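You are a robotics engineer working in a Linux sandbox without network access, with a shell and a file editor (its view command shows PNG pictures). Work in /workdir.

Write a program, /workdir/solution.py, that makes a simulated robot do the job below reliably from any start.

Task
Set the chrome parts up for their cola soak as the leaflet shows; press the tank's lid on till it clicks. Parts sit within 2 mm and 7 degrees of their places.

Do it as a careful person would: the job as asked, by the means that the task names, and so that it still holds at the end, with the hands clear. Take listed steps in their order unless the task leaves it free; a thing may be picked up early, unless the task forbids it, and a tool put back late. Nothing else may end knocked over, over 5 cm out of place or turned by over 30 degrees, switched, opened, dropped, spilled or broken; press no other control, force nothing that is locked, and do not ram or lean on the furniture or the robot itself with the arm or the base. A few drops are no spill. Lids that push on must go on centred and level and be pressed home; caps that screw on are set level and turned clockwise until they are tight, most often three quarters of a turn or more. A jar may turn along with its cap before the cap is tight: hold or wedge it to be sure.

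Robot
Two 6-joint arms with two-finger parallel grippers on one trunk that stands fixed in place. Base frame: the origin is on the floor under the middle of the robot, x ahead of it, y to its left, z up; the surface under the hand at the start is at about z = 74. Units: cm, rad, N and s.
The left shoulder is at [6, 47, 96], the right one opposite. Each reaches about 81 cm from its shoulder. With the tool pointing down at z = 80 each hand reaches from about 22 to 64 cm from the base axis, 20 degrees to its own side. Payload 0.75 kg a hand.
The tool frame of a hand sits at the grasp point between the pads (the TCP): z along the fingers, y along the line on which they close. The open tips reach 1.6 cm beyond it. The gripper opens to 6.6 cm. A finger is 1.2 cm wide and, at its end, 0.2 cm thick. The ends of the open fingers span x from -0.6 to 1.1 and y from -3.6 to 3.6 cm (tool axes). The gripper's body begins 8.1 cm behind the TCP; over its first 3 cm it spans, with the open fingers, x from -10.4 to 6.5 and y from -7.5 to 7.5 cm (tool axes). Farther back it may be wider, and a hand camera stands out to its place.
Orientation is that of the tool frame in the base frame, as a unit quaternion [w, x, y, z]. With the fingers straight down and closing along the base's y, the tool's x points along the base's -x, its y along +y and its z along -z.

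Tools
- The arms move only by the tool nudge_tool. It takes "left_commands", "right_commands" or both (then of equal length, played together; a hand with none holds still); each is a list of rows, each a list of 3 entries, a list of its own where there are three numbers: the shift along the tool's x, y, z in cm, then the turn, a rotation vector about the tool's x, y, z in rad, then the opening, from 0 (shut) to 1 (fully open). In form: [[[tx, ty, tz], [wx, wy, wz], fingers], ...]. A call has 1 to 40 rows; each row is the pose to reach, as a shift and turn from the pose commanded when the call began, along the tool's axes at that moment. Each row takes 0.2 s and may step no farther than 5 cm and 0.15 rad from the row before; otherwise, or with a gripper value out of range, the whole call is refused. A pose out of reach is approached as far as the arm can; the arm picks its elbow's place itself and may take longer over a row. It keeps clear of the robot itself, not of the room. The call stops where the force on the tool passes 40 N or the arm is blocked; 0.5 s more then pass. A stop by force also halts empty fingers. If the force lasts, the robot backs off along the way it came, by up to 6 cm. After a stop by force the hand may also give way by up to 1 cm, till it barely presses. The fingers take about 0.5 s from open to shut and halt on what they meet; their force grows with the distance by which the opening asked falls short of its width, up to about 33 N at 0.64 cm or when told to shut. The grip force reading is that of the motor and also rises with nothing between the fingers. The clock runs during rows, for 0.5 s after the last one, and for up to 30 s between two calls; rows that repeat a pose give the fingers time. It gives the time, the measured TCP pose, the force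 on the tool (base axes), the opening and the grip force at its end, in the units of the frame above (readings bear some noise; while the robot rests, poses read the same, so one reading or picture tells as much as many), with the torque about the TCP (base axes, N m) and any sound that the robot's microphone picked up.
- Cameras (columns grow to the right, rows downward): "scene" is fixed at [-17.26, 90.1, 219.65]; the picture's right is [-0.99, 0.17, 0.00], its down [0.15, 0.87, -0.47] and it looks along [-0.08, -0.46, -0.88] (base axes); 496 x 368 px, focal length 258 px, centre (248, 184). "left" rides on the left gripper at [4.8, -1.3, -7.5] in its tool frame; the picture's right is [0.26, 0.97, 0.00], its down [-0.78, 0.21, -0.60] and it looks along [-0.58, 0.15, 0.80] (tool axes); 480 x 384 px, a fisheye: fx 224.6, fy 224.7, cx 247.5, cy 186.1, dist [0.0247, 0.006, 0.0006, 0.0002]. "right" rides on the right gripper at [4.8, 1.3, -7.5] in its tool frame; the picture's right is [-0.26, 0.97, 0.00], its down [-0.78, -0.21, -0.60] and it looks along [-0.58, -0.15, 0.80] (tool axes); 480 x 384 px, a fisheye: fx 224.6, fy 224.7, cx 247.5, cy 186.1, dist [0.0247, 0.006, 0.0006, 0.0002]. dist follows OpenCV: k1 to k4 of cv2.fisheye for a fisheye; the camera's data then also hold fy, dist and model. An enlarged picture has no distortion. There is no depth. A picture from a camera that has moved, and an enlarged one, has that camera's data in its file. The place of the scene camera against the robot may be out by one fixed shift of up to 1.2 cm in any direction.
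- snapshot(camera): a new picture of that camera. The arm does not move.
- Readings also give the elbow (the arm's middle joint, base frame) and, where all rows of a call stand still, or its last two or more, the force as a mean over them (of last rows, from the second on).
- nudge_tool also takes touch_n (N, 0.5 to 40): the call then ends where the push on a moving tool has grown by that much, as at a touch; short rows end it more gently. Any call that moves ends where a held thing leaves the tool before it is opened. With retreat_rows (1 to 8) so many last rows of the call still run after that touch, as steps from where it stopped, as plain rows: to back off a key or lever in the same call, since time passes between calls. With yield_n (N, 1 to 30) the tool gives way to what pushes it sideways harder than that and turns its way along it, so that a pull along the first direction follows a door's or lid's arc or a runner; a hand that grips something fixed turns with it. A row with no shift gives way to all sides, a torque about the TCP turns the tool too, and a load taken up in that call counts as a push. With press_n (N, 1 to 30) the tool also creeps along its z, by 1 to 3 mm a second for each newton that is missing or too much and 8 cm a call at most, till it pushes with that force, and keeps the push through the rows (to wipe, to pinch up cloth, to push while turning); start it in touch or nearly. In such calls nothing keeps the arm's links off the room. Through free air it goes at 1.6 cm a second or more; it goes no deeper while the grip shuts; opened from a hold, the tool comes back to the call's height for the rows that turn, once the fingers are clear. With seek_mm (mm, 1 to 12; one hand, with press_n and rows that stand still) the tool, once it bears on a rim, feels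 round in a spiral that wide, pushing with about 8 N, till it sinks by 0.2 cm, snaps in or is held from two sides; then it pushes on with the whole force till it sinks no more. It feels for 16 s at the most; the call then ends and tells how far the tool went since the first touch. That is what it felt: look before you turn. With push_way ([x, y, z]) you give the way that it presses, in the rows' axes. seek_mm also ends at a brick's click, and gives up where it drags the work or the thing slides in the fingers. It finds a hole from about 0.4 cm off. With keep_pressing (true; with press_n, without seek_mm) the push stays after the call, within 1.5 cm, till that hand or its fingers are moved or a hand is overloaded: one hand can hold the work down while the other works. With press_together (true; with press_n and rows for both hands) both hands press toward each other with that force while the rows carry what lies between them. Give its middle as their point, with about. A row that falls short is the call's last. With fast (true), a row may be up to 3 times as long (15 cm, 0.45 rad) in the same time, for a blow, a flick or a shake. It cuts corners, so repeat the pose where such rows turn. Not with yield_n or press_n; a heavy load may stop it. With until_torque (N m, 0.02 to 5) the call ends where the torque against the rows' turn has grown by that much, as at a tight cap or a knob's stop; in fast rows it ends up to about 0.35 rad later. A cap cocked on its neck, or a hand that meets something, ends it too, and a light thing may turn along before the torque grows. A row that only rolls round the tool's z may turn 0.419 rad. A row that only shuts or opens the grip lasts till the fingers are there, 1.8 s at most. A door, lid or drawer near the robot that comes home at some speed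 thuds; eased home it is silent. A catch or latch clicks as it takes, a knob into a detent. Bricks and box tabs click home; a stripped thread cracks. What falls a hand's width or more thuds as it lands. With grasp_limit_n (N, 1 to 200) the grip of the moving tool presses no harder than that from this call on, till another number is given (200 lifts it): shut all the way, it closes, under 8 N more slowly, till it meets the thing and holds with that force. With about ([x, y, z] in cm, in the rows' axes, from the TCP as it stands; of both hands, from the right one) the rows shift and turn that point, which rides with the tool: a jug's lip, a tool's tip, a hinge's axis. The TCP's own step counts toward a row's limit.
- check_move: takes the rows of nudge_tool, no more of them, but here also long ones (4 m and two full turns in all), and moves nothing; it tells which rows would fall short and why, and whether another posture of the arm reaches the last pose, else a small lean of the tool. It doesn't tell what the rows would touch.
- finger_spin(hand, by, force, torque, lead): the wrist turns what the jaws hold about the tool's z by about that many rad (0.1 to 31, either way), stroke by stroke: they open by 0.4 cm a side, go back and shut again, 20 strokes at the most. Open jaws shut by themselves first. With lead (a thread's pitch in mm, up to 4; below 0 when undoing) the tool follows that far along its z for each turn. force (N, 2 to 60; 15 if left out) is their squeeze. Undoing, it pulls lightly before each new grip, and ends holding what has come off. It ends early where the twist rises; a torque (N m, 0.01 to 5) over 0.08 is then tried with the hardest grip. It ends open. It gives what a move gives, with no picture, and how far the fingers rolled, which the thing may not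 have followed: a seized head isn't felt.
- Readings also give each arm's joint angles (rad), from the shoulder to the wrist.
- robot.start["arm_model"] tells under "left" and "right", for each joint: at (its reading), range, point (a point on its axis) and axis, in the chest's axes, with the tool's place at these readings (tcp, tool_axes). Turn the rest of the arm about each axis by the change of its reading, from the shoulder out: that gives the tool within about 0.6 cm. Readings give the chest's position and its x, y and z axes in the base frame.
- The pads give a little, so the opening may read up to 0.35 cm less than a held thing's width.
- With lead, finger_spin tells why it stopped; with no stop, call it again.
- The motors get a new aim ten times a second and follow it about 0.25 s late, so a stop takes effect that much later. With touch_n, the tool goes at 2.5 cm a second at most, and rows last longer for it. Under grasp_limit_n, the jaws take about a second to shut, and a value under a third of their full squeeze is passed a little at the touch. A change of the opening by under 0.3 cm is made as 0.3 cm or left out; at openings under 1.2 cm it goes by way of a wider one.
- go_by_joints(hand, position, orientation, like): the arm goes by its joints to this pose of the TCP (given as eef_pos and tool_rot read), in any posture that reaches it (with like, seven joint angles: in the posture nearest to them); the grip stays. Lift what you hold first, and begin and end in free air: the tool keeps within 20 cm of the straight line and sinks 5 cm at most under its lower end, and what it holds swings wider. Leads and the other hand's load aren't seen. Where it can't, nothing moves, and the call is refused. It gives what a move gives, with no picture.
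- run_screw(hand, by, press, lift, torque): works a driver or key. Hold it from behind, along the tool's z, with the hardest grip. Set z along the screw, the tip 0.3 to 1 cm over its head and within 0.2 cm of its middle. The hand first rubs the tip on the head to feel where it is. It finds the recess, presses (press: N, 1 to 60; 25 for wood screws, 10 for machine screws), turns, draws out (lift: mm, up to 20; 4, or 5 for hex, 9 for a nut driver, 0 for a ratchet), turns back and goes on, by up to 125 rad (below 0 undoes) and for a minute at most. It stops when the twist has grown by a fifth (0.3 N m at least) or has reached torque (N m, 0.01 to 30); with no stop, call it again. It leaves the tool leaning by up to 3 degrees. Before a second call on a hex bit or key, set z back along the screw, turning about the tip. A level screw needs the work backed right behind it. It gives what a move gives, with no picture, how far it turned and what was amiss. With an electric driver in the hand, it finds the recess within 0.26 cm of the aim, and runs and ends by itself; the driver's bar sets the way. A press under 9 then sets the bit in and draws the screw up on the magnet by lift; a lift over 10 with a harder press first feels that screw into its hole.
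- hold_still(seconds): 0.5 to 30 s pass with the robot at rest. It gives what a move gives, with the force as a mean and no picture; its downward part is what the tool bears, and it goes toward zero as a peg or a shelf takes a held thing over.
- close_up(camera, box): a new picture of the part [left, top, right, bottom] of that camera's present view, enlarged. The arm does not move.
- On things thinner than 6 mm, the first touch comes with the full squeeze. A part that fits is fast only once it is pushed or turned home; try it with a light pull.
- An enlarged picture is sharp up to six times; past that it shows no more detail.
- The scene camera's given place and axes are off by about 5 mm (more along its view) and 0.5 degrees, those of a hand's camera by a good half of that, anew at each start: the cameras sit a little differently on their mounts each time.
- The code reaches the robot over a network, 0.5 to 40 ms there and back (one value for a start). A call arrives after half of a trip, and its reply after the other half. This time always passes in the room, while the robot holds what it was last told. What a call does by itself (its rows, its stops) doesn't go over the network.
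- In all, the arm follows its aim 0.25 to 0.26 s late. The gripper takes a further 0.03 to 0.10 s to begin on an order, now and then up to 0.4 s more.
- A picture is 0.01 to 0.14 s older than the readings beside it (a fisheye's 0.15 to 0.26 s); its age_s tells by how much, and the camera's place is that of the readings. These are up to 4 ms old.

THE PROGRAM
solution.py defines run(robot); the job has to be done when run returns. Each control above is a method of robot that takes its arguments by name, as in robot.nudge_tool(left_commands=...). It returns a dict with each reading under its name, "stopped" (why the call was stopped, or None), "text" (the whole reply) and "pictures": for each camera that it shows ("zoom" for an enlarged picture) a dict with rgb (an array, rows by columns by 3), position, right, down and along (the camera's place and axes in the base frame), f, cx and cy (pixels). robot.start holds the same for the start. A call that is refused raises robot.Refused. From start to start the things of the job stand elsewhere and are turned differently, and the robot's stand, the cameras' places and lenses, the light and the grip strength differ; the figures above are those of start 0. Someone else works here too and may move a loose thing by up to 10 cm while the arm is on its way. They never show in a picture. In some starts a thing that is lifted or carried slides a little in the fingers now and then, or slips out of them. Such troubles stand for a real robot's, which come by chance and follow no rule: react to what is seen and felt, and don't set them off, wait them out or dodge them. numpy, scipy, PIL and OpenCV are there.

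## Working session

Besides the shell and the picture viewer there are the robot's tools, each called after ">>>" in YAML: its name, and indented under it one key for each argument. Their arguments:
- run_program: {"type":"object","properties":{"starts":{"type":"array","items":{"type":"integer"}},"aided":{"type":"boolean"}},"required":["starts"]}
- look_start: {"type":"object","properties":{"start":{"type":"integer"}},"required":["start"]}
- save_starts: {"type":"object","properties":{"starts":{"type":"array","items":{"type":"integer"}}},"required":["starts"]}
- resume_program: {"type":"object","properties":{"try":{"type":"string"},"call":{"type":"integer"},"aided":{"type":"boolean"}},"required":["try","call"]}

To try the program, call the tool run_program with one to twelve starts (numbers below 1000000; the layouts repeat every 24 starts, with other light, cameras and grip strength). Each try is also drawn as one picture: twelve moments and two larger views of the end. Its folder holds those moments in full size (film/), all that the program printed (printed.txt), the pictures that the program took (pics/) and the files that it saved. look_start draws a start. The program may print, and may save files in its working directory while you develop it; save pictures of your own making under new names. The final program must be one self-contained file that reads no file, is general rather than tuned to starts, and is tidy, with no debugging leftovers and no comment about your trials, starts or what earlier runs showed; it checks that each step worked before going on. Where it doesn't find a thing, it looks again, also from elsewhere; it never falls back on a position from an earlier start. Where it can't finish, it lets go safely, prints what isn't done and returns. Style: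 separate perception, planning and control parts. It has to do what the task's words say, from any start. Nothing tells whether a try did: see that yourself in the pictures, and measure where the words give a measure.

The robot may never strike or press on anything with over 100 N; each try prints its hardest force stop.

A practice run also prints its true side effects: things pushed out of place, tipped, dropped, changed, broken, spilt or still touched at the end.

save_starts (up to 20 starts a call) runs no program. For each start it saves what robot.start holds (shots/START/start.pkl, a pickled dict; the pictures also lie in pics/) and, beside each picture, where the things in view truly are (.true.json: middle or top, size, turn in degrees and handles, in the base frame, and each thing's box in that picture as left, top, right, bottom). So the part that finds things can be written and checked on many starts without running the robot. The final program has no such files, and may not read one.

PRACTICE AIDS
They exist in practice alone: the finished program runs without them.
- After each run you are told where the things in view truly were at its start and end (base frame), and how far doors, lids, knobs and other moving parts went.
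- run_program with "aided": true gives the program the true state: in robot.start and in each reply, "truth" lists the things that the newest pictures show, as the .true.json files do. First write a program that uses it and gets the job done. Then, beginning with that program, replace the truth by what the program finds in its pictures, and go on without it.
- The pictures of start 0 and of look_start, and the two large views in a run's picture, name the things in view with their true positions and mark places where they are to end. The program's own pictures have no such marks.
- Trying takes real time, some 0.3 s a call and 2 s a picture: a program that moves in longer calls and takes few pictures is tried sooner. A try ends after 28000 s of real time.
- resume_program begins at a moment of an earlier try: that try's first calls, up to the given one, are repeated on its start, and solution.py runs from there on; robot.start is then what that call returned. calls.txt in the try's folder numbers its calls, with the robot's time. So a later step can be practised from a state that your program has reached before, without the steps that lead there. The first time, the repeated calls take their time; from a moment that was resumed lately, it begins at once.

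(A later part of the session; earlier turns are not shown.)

```bash
cd /workdir && ls && wc -l src/*.py && cat build.py && ls runs | tail -20
```

```text
anc.py
anchors.pkl
base_dev.py
build.py
c1.py
c2.py
c3.py
c4.py
c5.py
c6.py
c7.py
cal.pkl
d1.py
d2.py
d3.py
dev.py
dev_ctl.py
dev_meas.py
dev_survey.py
draw.py
e1.py
e2.py
e3.py
e4.py
e5.py
e6.py
ed.py
f1.py
f2.py
f3.py
fr.py
fr2.py
fx.py
g1.py
g2.py
hf.py
ins.sh
kin0.py
layouts.py
lg.sh
lib.py
lidlog.sh
log.txt
lt.py
meas.py
mont.py
off.py
p1.py
p2.py
pics
plot.py
q1.py
q10.py
q11.py
q12.py
q13.py
q14.py
q15.py
q16.py
q17.py
q18.py
q18b.py
q19.py
q2.py
q20.py
q21.py
q22.py
q23.py
q24.py
q25.py
q3.py
q30.py
q31.py
q32.py
q33.py
q34.py
q35.py
q36.py
q37.py
q38.py
q39.py
q4.py
q40.py
q41.py
q42.py
q43.py
q44.py
q45.py
q46.py
q47.py
q48.py
q49.py
q5.py
q6.py
q7.py
q8.py
q9.py
replay.py
res.py
runs
sel.sh
shots
smoke.py
solution.py
src
src_bak1
src_bak2
src_bak3
src_bak4
src_bak5
src_bak6
src_bak7
src_bak8
st.py
start0
sv.py
t1.py
t2.py
t3.py
t4.py
t5.py
t6.py
t7.py
t8.py
t_a.py
t_b.py
t_c.py
t_d.py
t_e.py
t_f.py
tune.py
v
vis0.py
   108 src/10_geometry.py
   164 src/20_shapes.py
   177 src/25_kinds.py
   129 src/30_view.py
   135 src/35_fit.py
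   172 src/40_find.py
    92 src/45_detect.py
   200 src/47_fallen.py
   143 src/50_kin.py
    65 src/55_calibrate.py
    71 src/60_room.py
   252 src/65_plan.py
   198 src/70_arm.py
   159 src/75_eyes.py
   252 src/80_hands.py
   284 src/90_job.py
  2601 total
import glob,sys,zlib,base64
parts=sorted(glob.glob('/workdir/src/*.py'))
lib=''.join(open(p).read() for p in parts)
open('/workdir/lib.py','w').write(lib)
ck=[f for f in sys.argv[1:] if f.endswith('.pkl')]; dev=[f for f in sys.argv[1:] if f.endswith('.py')]
tail='\nCK=%r\n'%(base64.b64encode(zlib.compress(open(ck[0],'rb').read())) if ck else None) if dev else ''
open('/workdir/solution.py','w').write(lib+''.join('\n\n'+open(f).read() for f in dev)+tail)
036_start47
037_start100
037_start101
038_start100
039_start102
039_start103
039_start104
039_start105
040_start106
040_start107
040_start108
040_start109
040_start110
040_start111
040_start112
040_start113
040_start114
040_start115
040_start116
040_start117
```

```bash
cd /workdir && cat src/90_job.py
```

```text
# ======================================================================================
# The job
# ======================================================================================

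KINDS = [rack_kind, lid_kind, funnel_kind, tank_kind, stand_kind, rim_kind, rim_kind, grille_kind, bumper_kind]


class Job:
    """Works through the leaflet's steps; after a trouble it takes stock anew and goes on from there."""

    def __init__(self, robot):
        self.arms = [Arm(robot, side) for side in ('left', 'right')]
        self.room = Room()
        self.eyes = Eyes(robot, self.arms, self.room)
        self.hands = Hands(self.arms, self.eyes, self.room)
        self.station = None
        self.stuck = []
        self.bias = np.zeros(3)
        self.rescues = 0
        self.sure = self.load_checked = False

    def open_seats(self):
        return [seat for seat in SEATS if all(thing.seat is not seat for thing in self.room.things)]

    def missing(self):
        kinds = list(KINDS)
        for thing in self.room.things:
            kinds.remove(thing.kind)
        return kinds

    def confirmed(self, thing):
        """Whether a close look bears out a newly found thing."""
        try:
            view = self.hands.look_at(thing)
            self.eyes.standing(view, thing, 0.35)
            if thing.kind is rim_kind:
                self.eyes.face_of([self.eyes.enlarged(view, thing)], thing)
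        except Trouble:
            self.room.forget(thing)
        return thing in self.room.things

    def look_round(self, target, count, lift):
        """Enlarged views of a thing from several sides."""
        views, closer = [], []
        for _ in range(count):
            views.append(self.hands.look_at(target, views, lift))
            closer.append(self.eyes.enlarged(views[-1], target))
        return closer

    def search(self, kind, survey, rival=None):
        """Looks for a thing that has fallen onto others: round the tank and where its colour shows, then closer.

        rival is a doubtful find on the ground; it stands if no better one turns up."""
        room, areas, finds = self.room, [self.room.one(tank_kind)], []
        others = [thing for thing in room.things if thing is not rival]
        spot = colour_spot(survey, room.board, others, kind)
        if np.linalg.norm(spot - areas[0].T[:3, 3]) > 9:
            areas.append(Thing(tank_kind, pose(spot)))
        for area in areas:
            views = self.look_round(area, 4, 4.0)
            finds.append((fallen_fit(views, room.board, others, kind, area.middle), views, area))
        fit, views, area = max(finds, key=lambda find: find[0].quality)
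        if fit.quality > 0.6 * SURE[kind.colour]:
            views += self.look_round(Thing(kind, fit.T), 3, 0.0)
            fit = fallen_fit(views, room.board, others, kind, area.middle)
        if fit.quality > (rival.quality if rival else 0.6 * SURE[kind.colour]):
            room.things = others + [Thing(kind, fit.T)]
            room.things[-1].ride(room.heap)

    def take_stock(self):
        """Finds all things that are not known, and those that are not where they were."""
        room, views, refuted = self.room, self.eyes.survey(), []
        room.forget(room.heap)
        self.eyes.recheck(views)
        for attempt in range(5):
            at_work = self.station is not None and room.one(tank_kind)
            for kind in self.missing():
                if at_work and kind.grips and attempt in (2, 4):
                    self.search(kind, views)
            if set(self.missing()) <= {stand_kind}:
                break
            if attempt in (2, 4):
                views += self.eyes.survey()
            found = detect(views, room.board, self.missing(), room.things, refuted)
            room.things += found
            for thing in found:
                if (thing.kind.colour == 'grey' or self.station is not None) and not self.confirmed(thing):
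                    refuted.append(thing)
                elif at_work and thing.kind.colour == 'grey' and thing.quality < 0.28:
                    self.search(thing.kind, views, thing)
        tank, funnel = room.one(tank_kind), room.one(funnel_kind)
        if tank is None:
            raise Trouble('the tank is not to be seen')
        if tank.T[0, 1] < 0 and not room.load(tank):
            tank.T = tank.T @ pose(rotation=rot_z(np.pi))
        if not room.one(stand_kind) and funnel and funnel.loose and tilt_of(funnel.T) < 0.3:
            room.things.append(Thing(stand_kind, levelled(funnel.T, room.board.ground(*funnel.T[:2, 3]))))
            funnel.carrier, funnel.local, funnel.seat = room.things[-1], STAND_SEAT.local, STAND_SEAT
        self.sure, self.load_checked = True, False

    def aside(self, thing, station, grips=None):
        """A plan that moves a thing out of the way: upright if that can be done, else as it lies."""
        for rest in (thing.kind.parked, thing.kind.rest_at(thing.T), thing.T[:3, :3]):
            places = parking_places(self.room, self.arms, thing, station, rest)
            if plan := direct_plan(self.room, self.arms, thing, *places, grips):
                return plan

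    def cramped_move(self, thing):
        """A plan that takes a thing out of a cramped place and sets it on the ground, or None."""
        grips = awkward_grips(thing.kind)
        grips = [plan.grip for arm in self.arms
                 for plan in Access(self.room, arm, thing, thing.T @ thing.kind.turns, True, grips).options(20)]
        return self.aside(thing, self.room.one(tank_kind).T, grips) if grips else None

    def rescue(self, thing):
        """Lays a fallen thing on the ground. Where the tank's walls leave no grip, the rack is lifted out with it."""
        rack = self.room.one(rack_kind)
        on_rack = rack and rack.seat and thing.kind.colour == 'grey' and np.linalg.norm(thing.middle - rack.middle) < 8
        self.rescues += 1
        if (self.rescues < 3 or not on_rack) and (plan := self.cramped_move(thing)):
            self.hands.move(plan)
            self.sure, self.rescues = self.confirmed(thing), 0
        elif on_rack and (plan := self.cramped_move(rack)):
            thing.ride(rack)
            try:
                self.hands.move(plan)
            finally:
                thing.ride(self.room.heap)
            self.sure, self.rescues = False, 0
        else:
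            self.rescues = 0
            raise Trouble(f'no hand can get at the fallen {thing.kind.name}')

    def bring_tank(self):
        """Moves one thing out of the tank's way, or, when the way is free, draws the tank to its station."""
        tank = self.room.one(tank_kind)
        station, blocking = plan_station(self.room, self.arms, self.stuck)
        if not np.allclose(station, tank.T):
            while blocking:
                plan = best_of(self.aside(thing, station) for thing in blocking)
                if plan is None:
                    self.stuck += blocking
                    return
                self.hands.move(plan)
                blocking.remove(plan.thing)
            self.hands.drag(tank, station)
        self.station, self.stuck = station, []

    def make_room(self, things):
        """Moves whatever stands next to things that no hand can get at."""
        room, tank = self.room, self.room.one(tank_kind)
        for thing in things:
            thing.detours = 0
        near = [(gap_between(thing.kind.body, thing.T, other.kind.body, other.T), other) for thing in things
                for other in room.things if other is not thing and other.loose and other.kind.grips]
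        for gap, other in sorted(near, key=lambda pair: pair[0]):
            if gap > 4:
                break
            if other is not tank and (plan := self.aside(other, tank.T)):
                return self.hands.move(plan)
            if other is tank and not np.allclose(plan_station(room, self.arms, things)[0], tank.T):
                self.stuck = list(things)
                return self.bring_tank()
        if np.allclose(plan_station(room, self.arms)[0], tank.T):
            raise Trouble(f'no hand can bring the {things[0].kind.name} to its place')
        self.bring_tank()

    def advance(self, seat):
        """Seats a part, or first moves it or its neighbours so that this can be done."""
        things = [thing for thing in self.room.things if thing.kind is seat.kind and thing.loose]
        if not things:
            raise Trouble(f'the {seat.kind.name} is not to be seen')
        plan, arrives = seating_plan(self.room, self.arms, things, seat)
        if plan is None:
            self.make_room(things)
        elif arrives:
            self.hands.pick(plan)
            self.seat_held(plan.arm, plan.thing, seat)
        else:
            plan.thing.detours += 1
            self.hands.move(plan)

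    def seat_held(self, arm, thing, seat, offset=(0, 0, 0)):
        host = self.room.one(seat.host_kind)
        if thing.kind is lid_kind:
            self.hands.close_lid(arm, thing, seat)
        else:
            self.hands.insert(arm, thing, seat, offset)
        self.hands.release(arm, thing, host)
        thing.seat, thing.local = thing.nearest_seat()
        thing.seatings += 1
        if thing.rides(self.room.one(rack_kind)) or thing.kind is rack_kind:
            self.load_checked = False
            return
        view = self.eyes.view(arm)
        for seen in [thing] if thing.kind is lid_kind else [host, thing]:
            self.eyes.standing(view, seen, 0.15)

    def check_load(self):
        """Looks into the tank from two sides, in doubt from four. A part that is not down in its place is loose."""
        tank, rack = self.room.one(tank_kind), self.room.one(rack_kind)
        parts, views, closer = self.room.load(rack), [], []
        while not views or (len(views) < 4 and any(part.loose for part in parts)):
            for _ in range(2):
                views.append(self.hands.look_at(tank, views))
                closer.append(self.eyes.enlarged(views[-1], rack))
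            self.eyes.contents(views, closer)
            for part in parts:
                seat, home = part.nearest_seat()
                part.seat = seat if part.height_over(rack.T @ home) < 0.22 + 0.08 * part.seatings else None
        self.load_checked = True

    def rack_centred(self):
        rack = self.room.one(rack_kind)
        return np.linalg.norm(rack.local[:2, 3]) < 0.1 + 0.008 * rack.seatings and abs(yaw_of(rack.local)) < 2.5 * DEG

    def centre_rack(self):
        """The rack has play in the tank, and may have shifted while it was loaded."""
        tank, rack = self.room.one(tank_kind), self.room.one(rack_kind)
        plan = direct_plan(self.room, self.arms, rack, SEATS[0].poses(tank.T))
        if plan is None or rack.seatings > 9:
            raise Trouble('the rack does not sit in the middle of the tank')
        self.bias = (self.bias - 0.6 * rack.local[:3, 3] * [1, 1, 0] * (rack.seatings > 1)).clip(-0.15, 0.15)
        self.hands.pick(plan)
        self.seat_held(plan.arm, rack, SEATS[0], self.bias)

    def next_step(self):
        seat, tank = self.open_seats()[0], self.room.one(tank_kind)
        if not self.sure:
            self.take_stock()
        elif seat is not SEATS[-1] and self.room.load(self.room.heap):
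            self.rescue(self.room.load(self.room.heap)[0])
        elif self.station is None or np.linalg.norm(difference(tank.T, self.station) * [1, 1, 0, 0, 0, 10]) > 2.5:
            self.bring_tank()
        elif seat in SEATS[1:6] and not self.load_checked:
            self.check_load()
        elif seat.kind is lid_kind and not self.rack_centred():
            self.centre_rack()
        else:
            self.advance(seat)

    def hangs_in_tank(self, rack):
        return np.linalg.norm(rack.T[:3, 3] - apply(self.room.one(tank_kind).T, SEATS[0].local[:3, 3])) < 1.2

    def let_go(self, lost):
        """Frees the hands after a trouble and forgets what is not where it was."""
        for arm in self.arms:
            for thing in [thing for thing in self.room.things if thing.carrier is arm]:
                try:
                    if thing.kind is tank_kind:
                        self.hands.release(arm, thing)
                    elif thing.kind is rack_kind and self.room.load(thing) and self.hangs_in_tank(thing):
                        self.hands.release(arm, thing, self.room.one(tank_kind))
                        thing.seat = SEATS[0]
                    else:
                        self.hands.put_away(arm, thing)
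                except Exception:
                    self.room.forget(thing)
            if arm.gap < FULL_OPENING:
                self.hands.withdraw(arm, arm.opening + RELEASE)
        if lost and not self.room.load(lost) and (lost.loose or lost.kind is not lid_kind):
            self.room.forget(lost)

    def run(self):
        troubles = 0
        for _ in range(100):
            if not self.open_seats() or troubles == 12:
                break
            try:
                self.next_step()
            except Exception as trouble:
                print('Trouble:', trouble)
                troubles, self.sure = troubles + 1, False
                self.let_go(getattr(trouble, 'lost', None))
        for arm in self.arms:
            arm.park()
        for seat in self.open_seats():
            print('Not done:', seat.name)


def run(robot):
    Job(robot).run()
```

```bash
cd /workdir && cat src/80_hands.py
```

```text
# ======================================================================================
# Control: picking, carrying and fitting
# ======================================================================================

HOOK = 0.7  # how far the leaning lid's low corner is under its middle


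def tool_for(thing, T, height=0.0):
    """The tool's pose that puts the held thing so high over T."""
    return raised(T, height) @ inv(thing.local)


def weights_for(thing):
    """How much each error of a held thing's pose counts: three shifts and three turns."""
    radius = thing.kind.body.radius
    return np.array([1, 1, 0.4, 4, 4, 0.8 * radius * bool(thing.kind.period) + 0.5])


class Hands:
    """The skills of the two arms, each checked by the cameras and the readings."""

    def __init__(self, arms, eyes, room):
        self.arms, self.eyes, self.room = arms, eyes, room

    def travel(self, arm, goal):
        for other in self.arms:
            if other is not arm:
                other.park()
        vias = self.room.route(arm, goal)
        stopped = arm.line(vias[0]) if vias[0][2, 3] > arm.T[2, 3] + 0.5 else None
        stopped = stopped or arm.follow([arm.cal.joints(via) for via in vias[1:]])
        if stopped:
            raise Trouble(f'the {arm.side} arm was stopped on its way: {stopped}')
        arm.line(goal)

    def look_at(self, thing, earlier=(), lift=0.0):
        """A view of a thing from above, by the arm that has the better one."""
        _, arm, tool = viewpoint(self.arms, thing, earlier, lift)
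        self.travel(arm, tool)
        return self.eyes.view(arm)

    def check_grip(self, arm, thing):
        if not max(0.4 * thing.width, thing.width - 0.65) < arm.opening < thing.width + 0.45:
            raise Trouble(f'the fingers stand at {arm.opening:.1f} cm and do not hold the {thing.kind.name}', thing)

    def close_on(self, arm, thing, grip, way):
        """Brings the fingers round a thing from the given side and shuts them."""
        tool = thing.T @ grip.T
        arm.grip(grip.gap)
        arm.line(shifted(tool, 2.8 * way))
        arm.settle(shifted(tool, 2.8 * way), 0.25, 2)
        for _ in range(4):
            arm.settle(shifted(tool, 1.2 * way), 0.1 if grip.gap < grip.width + 1 else 0.2, 4)
            arm.settle(tool, 0.14, 4, np.array([1, 1, 0.8, 2, 2, 3]))
            if np.linalg.norm(arm.T[:3, 3] - tool[:3, 3]) < 0.35:
                break
        else:
            raise Trouble(f'the fingers did not get round the {thing.kind.name}', thing)
        if grip in bumper_kind.seating:  # its overriders are low, so the fingertips are set right down beside them
            arm.sink(raised(tool, -0.1), np.array([1, 1, 1, 2, 2, 3]), 0.12, 3)
        arm.relax()
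        arm.grip(0)
        fallen = thing.carrier is self.room.heap
        thing.width = np.clip(arm.opening + 0.2, 1, grip.gap - 0.2) if fallen else grip.width
        self.check_grip(arm, thing)
        thing.ride(arm)
        thing.gripped = shifted(thing.local @ grip.tipping, -Y * apply(thing.local @ grip.T, PINCH)[1])
        thing.seat, thing.local = None, thing.gripped

    def withdraw(self, arm, gap, way=UP):
        """Opens the fingers that far and draws the hand away."""
        arm.relax()
        arm.grip(np.clip(gap, 1.3, FULL_OPENING))
        tool = arm.T
        arm.close_in(shifted(tool, 2.0 * way), np.array([1, 1, 0.4, 2, 2, 3]))
        arm.line(shifted(tool, (HOVER + 1.5) * way))
        arm.grip(FULL_OPENING)

    def release(self, arm, thing, host=None):
        """Lets a thing go, with the fingers as wide as there is room for."""
        thing.ride(host)
        gaps = [gap for gap in thing.width + np.array([0.8, 1.2, 1.6])
                if self.room.gaps(hand_parts(arm.T, gap)[:2], [thing]).min() > 0.25]
        self.withdraw(arm, max(gaps, default=thing.width + RELEASE))

    def pick(self, plan):
        arm, thing = plan.arm, plan.thing
        if plan.offer:
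            return self.hand_over(plan)
        thing.T = plan.poses[0]
        self.travel(arm, raised(thing.T @ plan.grip.T, HOVER))
        expected = thing.middle
        self.eyes.standing(self.eyes.view(arm), thing, 0.25, 0.8)
        if np.linalg.norm(thing.middle - expected) > 1:
            raise Trouble(f'the {thing.kind.name} is not quite where it was', thing)
        closing = (thing.T @ inv(plan.grip.tipping) @ plan.grip.T)[:3, 1]
        self.close_on(arm, thing, plan.grip, unit(UP - closing[2] * closing))

    def hand_over(self, plan):
        giver, taker, thing = plan.offer.arm, plan.arm, plan.thing
        self.pick(plan.offer)
        self.travel(giver, tool_for(thing, plan.poses[0]))
        self.regard(giver, thing)
        tool = thing.T @ plan.grip.T
        taker.swing(tool @ pose(-13 * UP))
        taker.line(tool @ pose(-HOVER * UP))
        self.eyes.offered(self.eyes.view(taker), thing)
        self.close_on(taker, thing, plan.grip, -tool[:3, 2])
        self.withdraw(giver, plan.offer.grip.width + 2 * RELEASE, -giver.T[:3, 2])
        giver.park()
        self.regard(taker, thing)

    def regard(self, arm, thing, host=None):
        """Looks how a thing sits in the fingers, and where its host is."""
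        self.check_grip(arm, thing)
        view = self.eyes.view(arm)
        self.eyes.held(view, thing)
        if thing.kind is lid_kind and host:
            self.eyes.through_lid(view)
        elif host:
            self.eyes.standing(view, host, 0.15)

    def best_goal(self, arm, thing, goals, extra=0.0):
        """Of some poses for the held thing, the one that suits its present grip best."""
        plan = cheapest(Access(self.room, arm, thing, goals, False, [Grip(inv(thing.local), thing.width)], extra))
        if plan is None:
            raise Trouble(f'the {thing.kind.name} cannot be set down as it is held')
        return plan.poses[0]

    def let_down(self, arm, thing, goal):
        """Lowers the held thing till the ground bears it, and lets it go."""
        weights = weights_for(thing) * [0.5, 0.5, 1, 1, 1, 0.3]
        arm.settle(tool_for(thing, goal, 0.5), 0.1, 3, weights)
        arm.sink(tool_for(thing, goal), weights, force=3)
        self.release(arm, thing)
        thing.T = pose(np.r_[thing.T[:2, 3], goal[2, 3]], goal[:3, :3])

    def move(self, plan):
        """Takes a thing to another place on the ground."""
        arm, thing, goal = plan.arm, plan.thing, plan.poses[1]
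        self.pick(plan)
        self.travel(arm, tool_for(thing, goal, 1.5))
        self.regard(arm, thing)
        self.let_down(arm, thing, goal)
        self.eyes.standing(self.eyes.view(arm), thing, 0.25)

    def put_away(self, arm, thing):
        """Sets what a hand still holds down at the nearest free place that its grip allows."""
        self.check_grip(arm, thing)
        places, costs = free_places(self.room, thing, thing.kind.rest_at(thing.T))
        goal = self.best_goal(arm, thing, (places[:, None] @ thing.kind.turns).reshape(-1, 4, 4),
                              np.repeat(costs, len(thing.kind.turns)))
        self.travel(arm, tool_for(thing, goal, 1.5))
        self.let_down(arm, thing, goal)

    def drag(self, tank, station):
        """Draws the tank by its wall, at a spot that leads: gripped far to one side, it twists in the fingers."""
        way = unit((station - tank.T)[:3, 3]) @ tank.T[:3, :3]
        levers = np.array([np.cross(apply(grip.T, PINCH), way)[2:] for grip in tank.kind.grips])
        plan = best_of(cheapest(Access(self.room, arm, tank, [tank.T], True, extra=(levers / 6) ** 4),
                                Access(self.room, arm, tank, [station], False)) for arm in self.arms)
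        if plan is None:
            raise Trouble('the tank is out of reach')
        arm = plan.arm
        self.pick(plan)
        arm.line(raised(arm.T, 0.4))
        arm.line(tool_for(tank, station, 0.4), 0.8)
        arm.line(tool_for(tank, station))
        pivot = apply(arm.T, PINCH)
        self.release(arm, tank)
        tank.T = levelled(tank.T, BOARD_Z)
        self.eyes.dragged(self.look_at(tank), tank, pivot)

    def lower(self, arm, tool, weights):
        """Goes straight down through free air in exact steps."""
        drop = arm.T[2, 3] - tool[2, 3]
        for height in np.linspace(drop, 0, int(abs(drop) / 2.2) + 2)[1:]:
            arm.close_in(raised(tool, height), weights)
            if arm.borne and arm.T[2, 3] > tool[2, 3] + height + 0.9:
                raise Trouble(f'something is in the way under the {arm.side} hand')

    def bring_over(self, arm, thing, seat):
        """Brings the held thing to just over its seat; returns its goal in the host's frame."""
        host = self.room.one(seat.host_kind)
        for goal in seat.poses(np.eye(4)):
            step = difference(host.T @ goal, thing.T)
            if np.linalg.norm(step[:3]) < 1.2 and np.linalg.norm(step[3:]) < 0.2:
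                return goal
        goal = inv(host.T) @ self.best_goal(arm, thing, seat.poses(host.T))
        hover = max(seat.depth + 2.5, BOARD_Z + TANK_TOP + 1.3 - (host.T @ goal)[2, 3])
        self.travel(arm, tool_for(thing, host.T @ goal, hover))
        self.regard(arm, thing, None if thing.kind is rack_kind else host)
        arm.settle(tool_for(thing, host.T @ goal, hover), 0.2, 2, weights_for(thing))
        self.lower(arm, tool_for(thing, host.T @ goal, seat.depth + 1), weights_for(thing))
        return goal

    def line_up(self, arm, thing, host, goal, depth):
        """Brings the held thing exactly over a goal on its host, just clear of it."""
        weights = weights_for(thing)
        arm.settle(tool_for(thing, host.T @ goal, depth + 0.45), 0.1, 4, weights)
        self.regard(arm, thing, host)
        arm.settle(tool_for(thing, host.T @ goal, depth + 0.35), 0.06, 4, weights)

    def insert(self, arm, thing, seat, offset=(0, 0, 0)):
        """Lets the held thing into its seat; where it lands on an edge, it is tried a little to each side."""
        host, goal = self.room.one(seat.host_kind), shifted(self.bring_over(arm, thing, seat), offset)
        for x, y in 0.07 * np.array([(0, 0), (0, 0), (0, 1), (0, -1), (1, 0), (-1, 0), (0, 0)]):
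            self.line_up(arm, thing, host, shifted(goal, (x, y, 0)), seat.depth)
            arm.sink(tool_for(thing, host.T @ shifted(goal, (x, y, 0))), weights_for(thing))
            self.regard(arm, thing, host)
            if thing.height_over(host.T @ goal) < max(0.4, 0.3 * seat.depth):
                return
        raise Trouble(f'the {thing.kind.name} does not go into its place')

    def hang_on(self, arm, lid, tank, goal, corner, depth):
        """Hangs one corner of the leaning lid over the tank, and keeps it drawn home while the lid is levelled."""
        lean, weights = np.cross(UP, corner * HOOK / [16.4, 12.4, 1]), weights_for(lid)
        self.line_up(arm, lid, tank, moved(goal, np.r_[0.25 * corner, lean]), depth + HOOK)
        for share, pull in ((1, 0), (1, 2.5), (1, 4), (1, 5), (0.75, 5), (0.5, 5), (0.25, 5), (0, 4)):
            aim = tank.T @ moved(goal, np.r_[(depth - 0.45 + share * HOOK) * UP, share * lean])
            aim[:2, 3] = lid.T[:2, 3]
            arm.close_in(tool_for(lid, aim), weights * [1, 1, 2, 1, 1, 1], 0, -pull * tank.T[:3, :3] @ corner)
        level = tank.T @ goal
        level[:2, 3] = lid.T[:2, 3]
        arm.sink(tool_for(lid, level), weights)

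    def close_lid(self, arm, lid, seat):
        """The lid fits closely, so it is guided on by a corner: the far one first, then the near one by turns."""
        tank, goal = self.room.one(tank_kind), self.bring_over(arm, lid, seat)
        far = -np.sign(apply(inv(tank.T), arm.kin.shoulder)) * [1, 1, 0]
        arm.heard = ''
        for corner in (far, -far) * 3:
            self.hang_on(arm, lid, tank, goal, corner, seat.depth)
            self.regard(arm, lid)
            if arm.heard_click() or lid.height_over(tank.T @ goal) < 0.55:
                self.press_home(arm, lid)
                tank.T = levelled(lid.T @ inv(goal), BOARD_Z)
                return
            arm.settle(raised(arm.T, 1), 0.2, 2)
            self.regard(arm, lid, tank)
        raise Trouble('the lid does not go over the tank')

    def press_home(self, arm, lid):
        """Presses the held lid down, harder and harder, till it clicks."""
        tool, push = arm.T, 6
        while not arm.heard_click():
            if push > 40:
                raise Trouble('the lid did not click')
            arm.close_in(raised(tool, arm.T[2, 3] - tool[2, 3]), weights_for(lid), push)
            push += 4
```

```bash
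cd /workdir && cat src/75_eyes.py src/70_arm.py
```

```text
# ======================================================================================
# Perception on the robot: looking at the room and at single things
# ======================================================================================

SURVEY_SPOTS = np.array([(42, 36), (57, 34), (57, 19), (54, 4), (44, 15), (34, 4), (34, 22)])
SURVEY_HEIGHT = 98.0
WINDOW_HAZE = 2.0  # by how much the lid's window weakens the edges behind it
SURE = dict(yellow=0.2, blue=0.33, red=0.28, wood=0.2, glass=0.33, grey=0.13)  # the least quality of a true fit


class Eyes:
    """Takes pictures with the hands' cameras and keeps the things' poses up to date."""

    def __init__(self, robot, arms, room):
        self.robot, self.arms, self.room = robot, arms, room
        self.rounds = 0

    def shoot(self, arm):
        arm.read(self.robot.hold_still(seconds=0.5))
        return Shot(self.robot.snapshot(camera=arm.side)['pictures'][arm.side], arm.q, arm.opening)

    def view(self, arm):
        shot = self.shoot(arm)
        anchor(arm.cal, shot, self.room.board.origin)
        view = shot.view(arm.cal)
        view.camera = arm.side
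        view.blockers += [(*part, 0.15) for other in self.arms if other is not arm
                          for part in hand_parts(other.T, other.opening)]
        self.room.board.mute(view)
        return view

    def enlarged(self, view, thing):
        """A closer picture of a thing, if it is small in the view that a camera has now."""
        uv = view.project(apply(thing.T, thing.kind.shape.corners))
        size = view.rgb.shape[1::-1]
        half = int(np.ptp(uv, axis=0).max() / 2) + 18
        if half > 130:
            return view
        x, y = np.clip((uv.max(0) + uv.min(0)) / 2, half, np.subtract(size, half)).astype(int).tolist()
        reply = self.robot.close_up(camera=view.camera, box=[x - half, y - half, x + half, y + half])
        closer = View(reply['pictures']['zoom'], view.T)
        closer.blockers = view.blockers
        self.room.board.mute(closer)
        return closer

    def tour(self, arm, take):
        """Takes a picture from each of the spots over one arm's half of the table; each round has other spots."""
        shift = 2.5 * min(self.rounds, 1) * np.array([np.cos(2.4 * self.rounds), np.sin(2.4 * self.rounds)])
        pictures = []
        for x, y in SURVEY_SPOTS + shift:
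            for _, tool in lookouts(arm, (x, y * arm.sign, SURVEY_HEIGHT))[:1]:
                arm.swing(tool)
                pictures.append(take(arm))
        arm.park()
        return pictures

    def survey(self):
        """Views of the whole work area. The first ones also calibrate the arms and show the board."""
        for arm in self.arms:
            arm.park()
        self.rounds += 1
        if self.room.board:
            return [view for arm in self.arms for view in self.tour(arm, self.view)]
        origin, views = calibrate(self.arms, {arm: self.tour(arm, self.shoot) for arm in self.arms})
        self.room.board = Board(views, origin)
        for view in views:
            self.room.board.mute(view)
        return views

    def recheck(self, views):
        """Forgets the things that the views do not show where they were. A loaded tank is sought by its load."""
        room = self.room
        for thing in [thing for thing in room.things if thing.loose and not thing.carrier]:
            marks = [part for part in room.load(thing) if part.kind in (rack_kind, lid_kind)]
            if marks:
                mark = max(marks, key=lambda part: part.T[2, 3])
                poses = relocated(views, room.board, mark).T @ mark.kind.turns @ inv(mark.local)
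                thing.T = levelled(min(poses, key=lambda T: abs(wrap(yaw_of(T) - yaw_of(thing.T)))), BOARD_Z)
            elif fit_in_survey(views, room.board, thing.kind, thing.T).quality < 0.2:
                room.forget(thing)

    def fit(self, views, thing, *spreads):
        """Fits a thing in views, leaving out what other things hide of it. A wider spread has to fit better."""
        blockers = blockers_among([other for other in self.room.things if other is not thing])
        fits = [fit_shape(thing.kind.shape, thing.T, views, spread, blockers) for spread in spreads]
        return max(fits, key=lambda fit: fit.quality * 0.93 ** fits.index(fit))

    def update(self, views, thing, *spreads):
        fit = self.fit(views, thing, *spreads)
        if fit.quality < SURE[thing.kind.colour]:
            raise Trouble(f'the {thing.kind.name} does not show where it should be', thing)
        thing.T, thing.quality = fit.T, fit.quality

    def standing(self, view, thing, *shifts):
        """Sharpens the pose of a thing that stands on the ground or on its host, within about these shifts."""
        board, upright = self.room.board, tilt_of(thing.T) < 0.5
        turns = [45 * shift / thing.kind.body.radius if thing.kind.period or not upright else 0.01 for shift in shifts]
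        if thing.seat:
            thing.local = levelled(thing.local, thing.seat.local[2, 3])
        elif upright and not thing.carrier and not board.astride(thing.kind.body, thing.T):
            thing.T = levelled(thing.T, board.ground(*thing.T[:2, 3]))
        spreads = [spread_of(np.eye(3), (shift, shift, 0.04), (0.4, 0.4, turn)) if thing.carrier
                   else ground_spread(board, thing.kind, thing.T, shift, turn) for shift, turn in zip(shifts, turns)]
        self.update([self.enlarged(view, thing)], thing, *spreads)

    def dragged(self, view, thing, pivot):
        """Finds a thing that may have swung round the spot by which it was dragged."""
        start, fits = thing.T, []
        for angle in range(-36, 37, 4):
            thing.T = pose(pivot, rot_z(angle * DEG)) @ pose(-pivot) @ start
            fits.append(self.fit([view], thing, ground_spread(self.room.board, thing.kind, thing.T, 0.3, 2)))
        thing.T = max(fits, key=lambda fit: fit.quality).T
        self.standing(view, thing, 0.25)

    def face_of(self, views, rim):
        """A rim has the same outline either way up; its spokes tell which it is."""
        if abs(rim.T[2, 2]) > 0.8 and any(shows_spokes(view, rim.T) for view in views) != (rim.T[2, 2] > 0):
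            rim.T = rim.T @ pose(2 * RIM.middle, UPSIDE_DOWN)

    def contents(self, views, closer):
        """Measures the tank, the rack and its parts in views from two sides, which tell their heights as well."""
        tank, rack = self.room.one(tank_kind), self.room.one(rack_kind)
        self.update(views, tank, spread_of(np.eye(3), (0.2, 0.2, 0.04), (0.4, 0.4, 1)))
        self.update(closer, rack, spread_of(np.eye(3), (0.2, 0.2, 0.08), (0.6, 0.6, 1.2)))
        for part in self.room.load(rack):
            turns = (0.7, 3, 1) if part.kind in SLOTTED else (4, 4, 0.01)
            part.local = part.nearest_seat()[1]
            self.update(closer, part, spread_of(rack.T[:3, :3], (0.1, 0.1, 0.05), np.minimum(turns, 1)),
                        spread_of(rack.T[:3, :3], (0.2, 0.15, 0.4), turns))
            if chrome_share(closer, part.kind.shape, part.T) < 0.65:
                raise Trouble(f'the {part.kind.name} is not on the rack', part)
            if part.kind is rim_kind:
                self.face_of(closer, part)

    def through_lid(self, view):
        """Sharpens the tank's pose by the rack, which shows through the lid's window. The lid may have drawn it along."""
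        tank, rack, lid = (self.room.one(kind) for kind in (tank_kind, rack_kind, lid_kind))
        closer, fits = self.enlarged(view, rack), []
        closer.features = WINDOW_HAZE * edge_features(closer)
        for tank.T in (tank.T, shifted(tank.T, (lid.T - tank.T)[:3, 3] * [1, 1, 0])):
            fits.append(self.fit([closer], rack, spread_of(np.eye(3), (0.15, 0.15, 0.03), (0.3, 0.3, 1))))
        fit = max(fits, key=lambda fit: fit.quality)
        tank.T = fit.T @ inv(rack.local)
        if fit.quality < SURE['yellow']:
            raise Trouble('the tank does not show where it should be')

    def held(self, view, thing):
        """Measures how a thing sits in the fingers; it may have slid along their faces."""
        tool = thing.carrier.T
        thing.local = moved(thing.gripped, difference(thing.local, thing.gripped) * [1, 0, 1, 0, 1, 0])
        spreads = [spread_of(tool[:3, :3], (shift, 0.03, shift), (1, turn, 1.2), apply(tool, PINCH) - thing.T[:3, 3])
                   for shift, turn in ((0.12, 1.5), (0.35, 1.5), (0.35, 8))]
        self.update([self.enlarged(view, thing)], thing, *spreads)

    def offered(self, view, thing):
        """Measures where a thing is that the other hand holds out."""
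        self.update([self.enlarged(view, thing)], thing, spread_of(np.eye(3), 0.2, 1.5, thing.middle - thing.T[:3, 3]))


# ======================================================================================
# Control: one arm
# ======================================================================================

class Friction:
    """Learns how far each joint rests from its command: a sag, and a play to either side of it."""

    SCATTER = np.array([1.5, 1.3, 1.8, 2.2, 2.4, 2.5]) * 1e-3
    USUAL = np.array([[0, -23, -8, 1, -1, 0], [2.2, 16.5, 4.5, 2.5, 3, 3]]).T * 1e-3
    SPREAD = np.array([[1, 5, 4, 2, 2.5, 1.2], [0.8, 2.5, 2, 1, 1.3, 1.2]]).T * 1e-3

    def __init__(self):
        self.x = self.USUAL.copy()
        self.P = np.array([np.diag(spread ** 2) for spread in self.SPREAD])

    def lead(self, way):
        return self.x[:, 0] + way * self.x[:, 1]

    def forget(self, travel):
        self.P[:, [0, 1], [0, 1]] += self.SPREAD ** 2 * (0.5 * min(travel, 1) + 0.005)

    def learn(self, way, lead, change):
        """A joint that has stayed where it was needs more lead than it had."""
        for j in np.nonzero(way)[0]:
            h, stuck = np.array([1, way[j]]), change[j] * way[j] < 6e-4
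            variance = h @ self.P[j] @ h + self.SCATTER[j] ** 2
            gain = self.P[j] @ h / variance
            self.x[j] += gain * np.clip(lead[j] - h @ self.x[j] + stuck * way[j] * variance ** 0.5, -0.015, 0.015)
            self.P[j] -= np.outer(gain, h @ self.P[j]) * (not stuck)
        self.x = np.clip(self.x, self.USUAL - 2.5 * self.SPREAD, self.USUAL + 2.5 * self.SPREAD)


class Arm:
    """Moves one arm. The joints stick, so each is led past its goal."""

    STIFFNESS = np.array([35000, 35000, 35000, 12000, 12000, 12000])  # N cm per rad

    def __init__(self, robot, side):
        self.robot, self.side, self.sign = robot, side, 1 if side == 'left' else -1
        self.kin = Kinematics(robot.start['arm_model'][side], np.round(robot.start['chest position'], 1))
        self.cal = Calibration(self.kin, side)
        self.friction = Friction()
        self.lens = robot.start['pictures'][side]
        self.gap = FULL_OPENING
        self.q, self.heard = None, ''
        self.read(robot.start)
        self.aim = self.kin.forward(self.q + self.friction.lead(0))

    def read(self, reply):
        """Takes the readings from a reply; the finer reading of the position sharpens the joint angles."""
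        q = np.array(reply[self.side + '_joint angles'], float)[JOINTS]
        J = self.kin.jacobian(q)[:3]
        miss = reply[self.side + '_eef_pos'] - self.kin.forward(q)[:3, 3]
        if self.q is not None:
            self.friction.forget(np.linalg.norm((q - self.q)[1:5]))
        self.q = q + J.T @ np.linalg.solve(J @ J.T + 300 * np.eye(3), miss)
        self.opening = reply[self.side + '_opening']
        self.force = np.array(reply[self.side + '_force'], float)
        self.heard += str(reply.get('heard') or '')
        self.cal.advance(self.q)

    @property
    def T(self):
        return self.cal.tool(self.q)

    @property
    def borne(self):
        """Whether something pushes the tool up harder than the joints' friction can make it seem."""
        return self.force[2] > 6

    def heard_click(self):
        return 'click' in self.heard or 'snap' in self.heard

    def send(self, aims, gaps=None, **options):
        """Plays commanded poses (base frame) as rows, filling in rows where a step is too long."""
        gaps = [self.gap] * len(aims) if gaps is None else gaps
        rows, last = [], self.aim
        for aim, gap in zip(aims, gaps):
            step = difference(aim, last)
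            count = int(max(np.linalg.norm(step[:3]) / 4.8, np.linalg.norm(step[3:]) / 0.145)) + 1
            rows += [(moved(last, step * k / count), gap) for k in range(1, count + 1)]
            last = aim
        for first in range(0, len(rows), 40):
            part = rows[first:first + 40]
            local = [(inv(self.aim) @ aim, gap) for aim, gap in part]
            commands = [[T[:3, 3].tolist(), rot_log(T[:3, :3]).tolist(), float(np.clip(gap / FULL_OPENING, 0, 1))]
                        for T, gap in local]
            reply = self.robot.nudge_tool(**{self.side + '_commands': commands}, **options)
            self.read(reply)
            self.aim, self.gap = part[-1]
            if reply['stopped'] or 'out of reach' in reply['text']:
                self.aim = self.kin.forward(self.q + self.friction.lead(0))
                return reply['stopped'] or 'out of reach'
        return None

    def step(self, goal, way, push=None):
        """A short, exact move to joint readings; way tells for each joint the direction in which it goes.

        push is the downward force (N) with which the tool is to bear on what it may touch; None in free air."""
        start = self.q
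        command = goal + self.friction.lead(way) - (push or 0) * self.kin.jacobian(goal)[2] / self.STIFFNESS
        aim = self.kin.forward(command)
        try:
            reply = self.robot.go_by_joints(
                hand=self.side, position=aim[:3, 3].tolist(), like=np.insert(command, 2, 0).tolist(),
                orientation=np.roll(Rotation.from_matrix(aim[:3, :3]).as_quat(), 1).tolist())
        except self.robot.Refused:
            return self.send([aim] * 2)
        self.read(reply)
        self.aim = aim
        if push is None and not reply['stopped'] and not self.borne:
            self.friction.learn(way, command - self.q, self.q - start)
        return reply['stopped']

    def follow(self, path, rest=1):
        """Follows joint readings row by row; returns why the arm stopped short, or None."""
        aims, last, way = [], self.q, np.zeros(6)
        for q in path:
            moving = abs(q - last) > 4e-4
            way = np.where(moving, np.sign(q - last), way)
            last = np.where(moving, q, last)
            aims.append(self.kin.forward(q + self.friction.lead(way)))
        return self.send(aims + aims[-1:] * rest)

    def close_in(self, T, weights, push=None, pull=(0, 0, 0)):
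        """One exact step toward T by those joints whose move gains more than it scatters; pull is a force to exert."""
        J = weights[:, None] * self.kin.jacobian(self.q)
        miss = difference(T, self.T)
        if np.linalg.norm(miss[:3]) > 6 or np.linalg.norm(miss[3:]) > 0.6:
            raise Trouble(f'the {self.side} hand is far from where it should be')
        miss *= weights
        scatter = ((J * Friction.SCATTER) ** 2).sum(0)
        options = []
        for used in list(itertools.product((0, 1), repeat=6))[1:]:
            if push is not None and not used[1]:
                continue
            change = np.linalg.solve((J * used).T @ (J * used) + 0.3 * np.eye(6), (J * used).T @ miss)
            options.append((((miss - J @ change) ** 2).sum() + scatter @ used, change))
        change = min(options, key=lambda option: option[0])[1] + pull @ self.kin.jacobian(self.q)[:3] / self.STIFFNESS
        way = np.sign(np.round(change, 6))
        way[1] = 1 if push else way[1]
        return self.step(self.q + change, way, push)

    def sink(self, T, weights, pace=0.2, force=4.5):
        """Goes straight down toward T in short steps, till something bears the tool or it is well under T."""
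        push, stalled, height = 0.0, False, self.T[2, 3] - T[2, 3]
        while height > -0.35 and push <= 11:
            ahead = 0 if stalled else np.clip(height, 0.05, pace)
            self.close_in(raised(T, height - ahead), np.r_[weights[:2], 1, weights[3:]], push)
            way, height = height - self.T[2, 3] + T[2, 3], self.T[2, 3] - T[2, 3]
            stalled = way < 0.3 * pace
            if stalled and push and self.force[2] > force:
                break
            push = push + 2.6 if stalled else max(0.0, push - 2)

    def settle(self, T, tolerance, tries=6, weights=np.array([1, 1, 0.4, 2, 2, 3])):
        """Creeps up on a pose in free air; returns the weighted distance that is left."""
        for attempt in range(tries + 1):
            left = np.linalg.norm(weights * difference(T, self.T))
            if left < tolerance or attempt == tries or (attempt and self.borne):
                return left
            self.close_in(T, weights)

    def line(self, T, pace=2.0):
        """Moves the tool straight to T, by about pace cm a row."""
        start = self.T
        step = difference(T, start)
        count = int(max(np.linalg.norm(step[:3]), 30 * np.linalg.norm(step[3:])) / pace) + 1
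        return self.follow([self.cal.joints(moved(start, step * k / count)) for k in range(1, count + 1)])

    def swing(self, T, pace=4.0):
        """Goes to T by the joints, keeping the tool's height even."""
        start, goal = self.q, self.cal.joints(T)
        z0 = self.T[2, 3]
        count = int(max(np.linalg.norm(T[:3, 3] - self.T[:3, 3]), 30 * abs(goal - start).max()) / pace * 1.3) + 2
        path = []
        for s in (1 - np.cos(np.pi * np.arange(1, count + 1) / count)) / 2:
            via = self.cal.tool(start + (goal - start) * s)
            via[2, 3] = max(via[2, 3], z0 + (T[2, 3] - z0) * s)
            path.append(self.cal.joints(via))
        return self.follow(path)

    def relax(self):
        """Takes the lead off all joints, so that the tool stays where it is when the fingers move."""
        self.step(self.q, np.zeros(6), 0)

    def grip(self, gap, **options):
        return self.send([self.aim] * 3, [gap] * 3, **options)

    def park(self):
        """Takes the hand up and back to its own side."""
        home = pose((27, 36 * self.sign, 102), rot_z(-0.5 * self.sign) @ rot_y(np.pi))
        if np.linalg.norm(home[:3, 3] - self.T[:3, 3]) > 6:
            if self.T[2, 3] < CLUTTER_TOP + 3:
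                self.line(raised(self.T, CLUTTER_TOP + 4 - self.T[2, 3]))
            self.swing(home)
```

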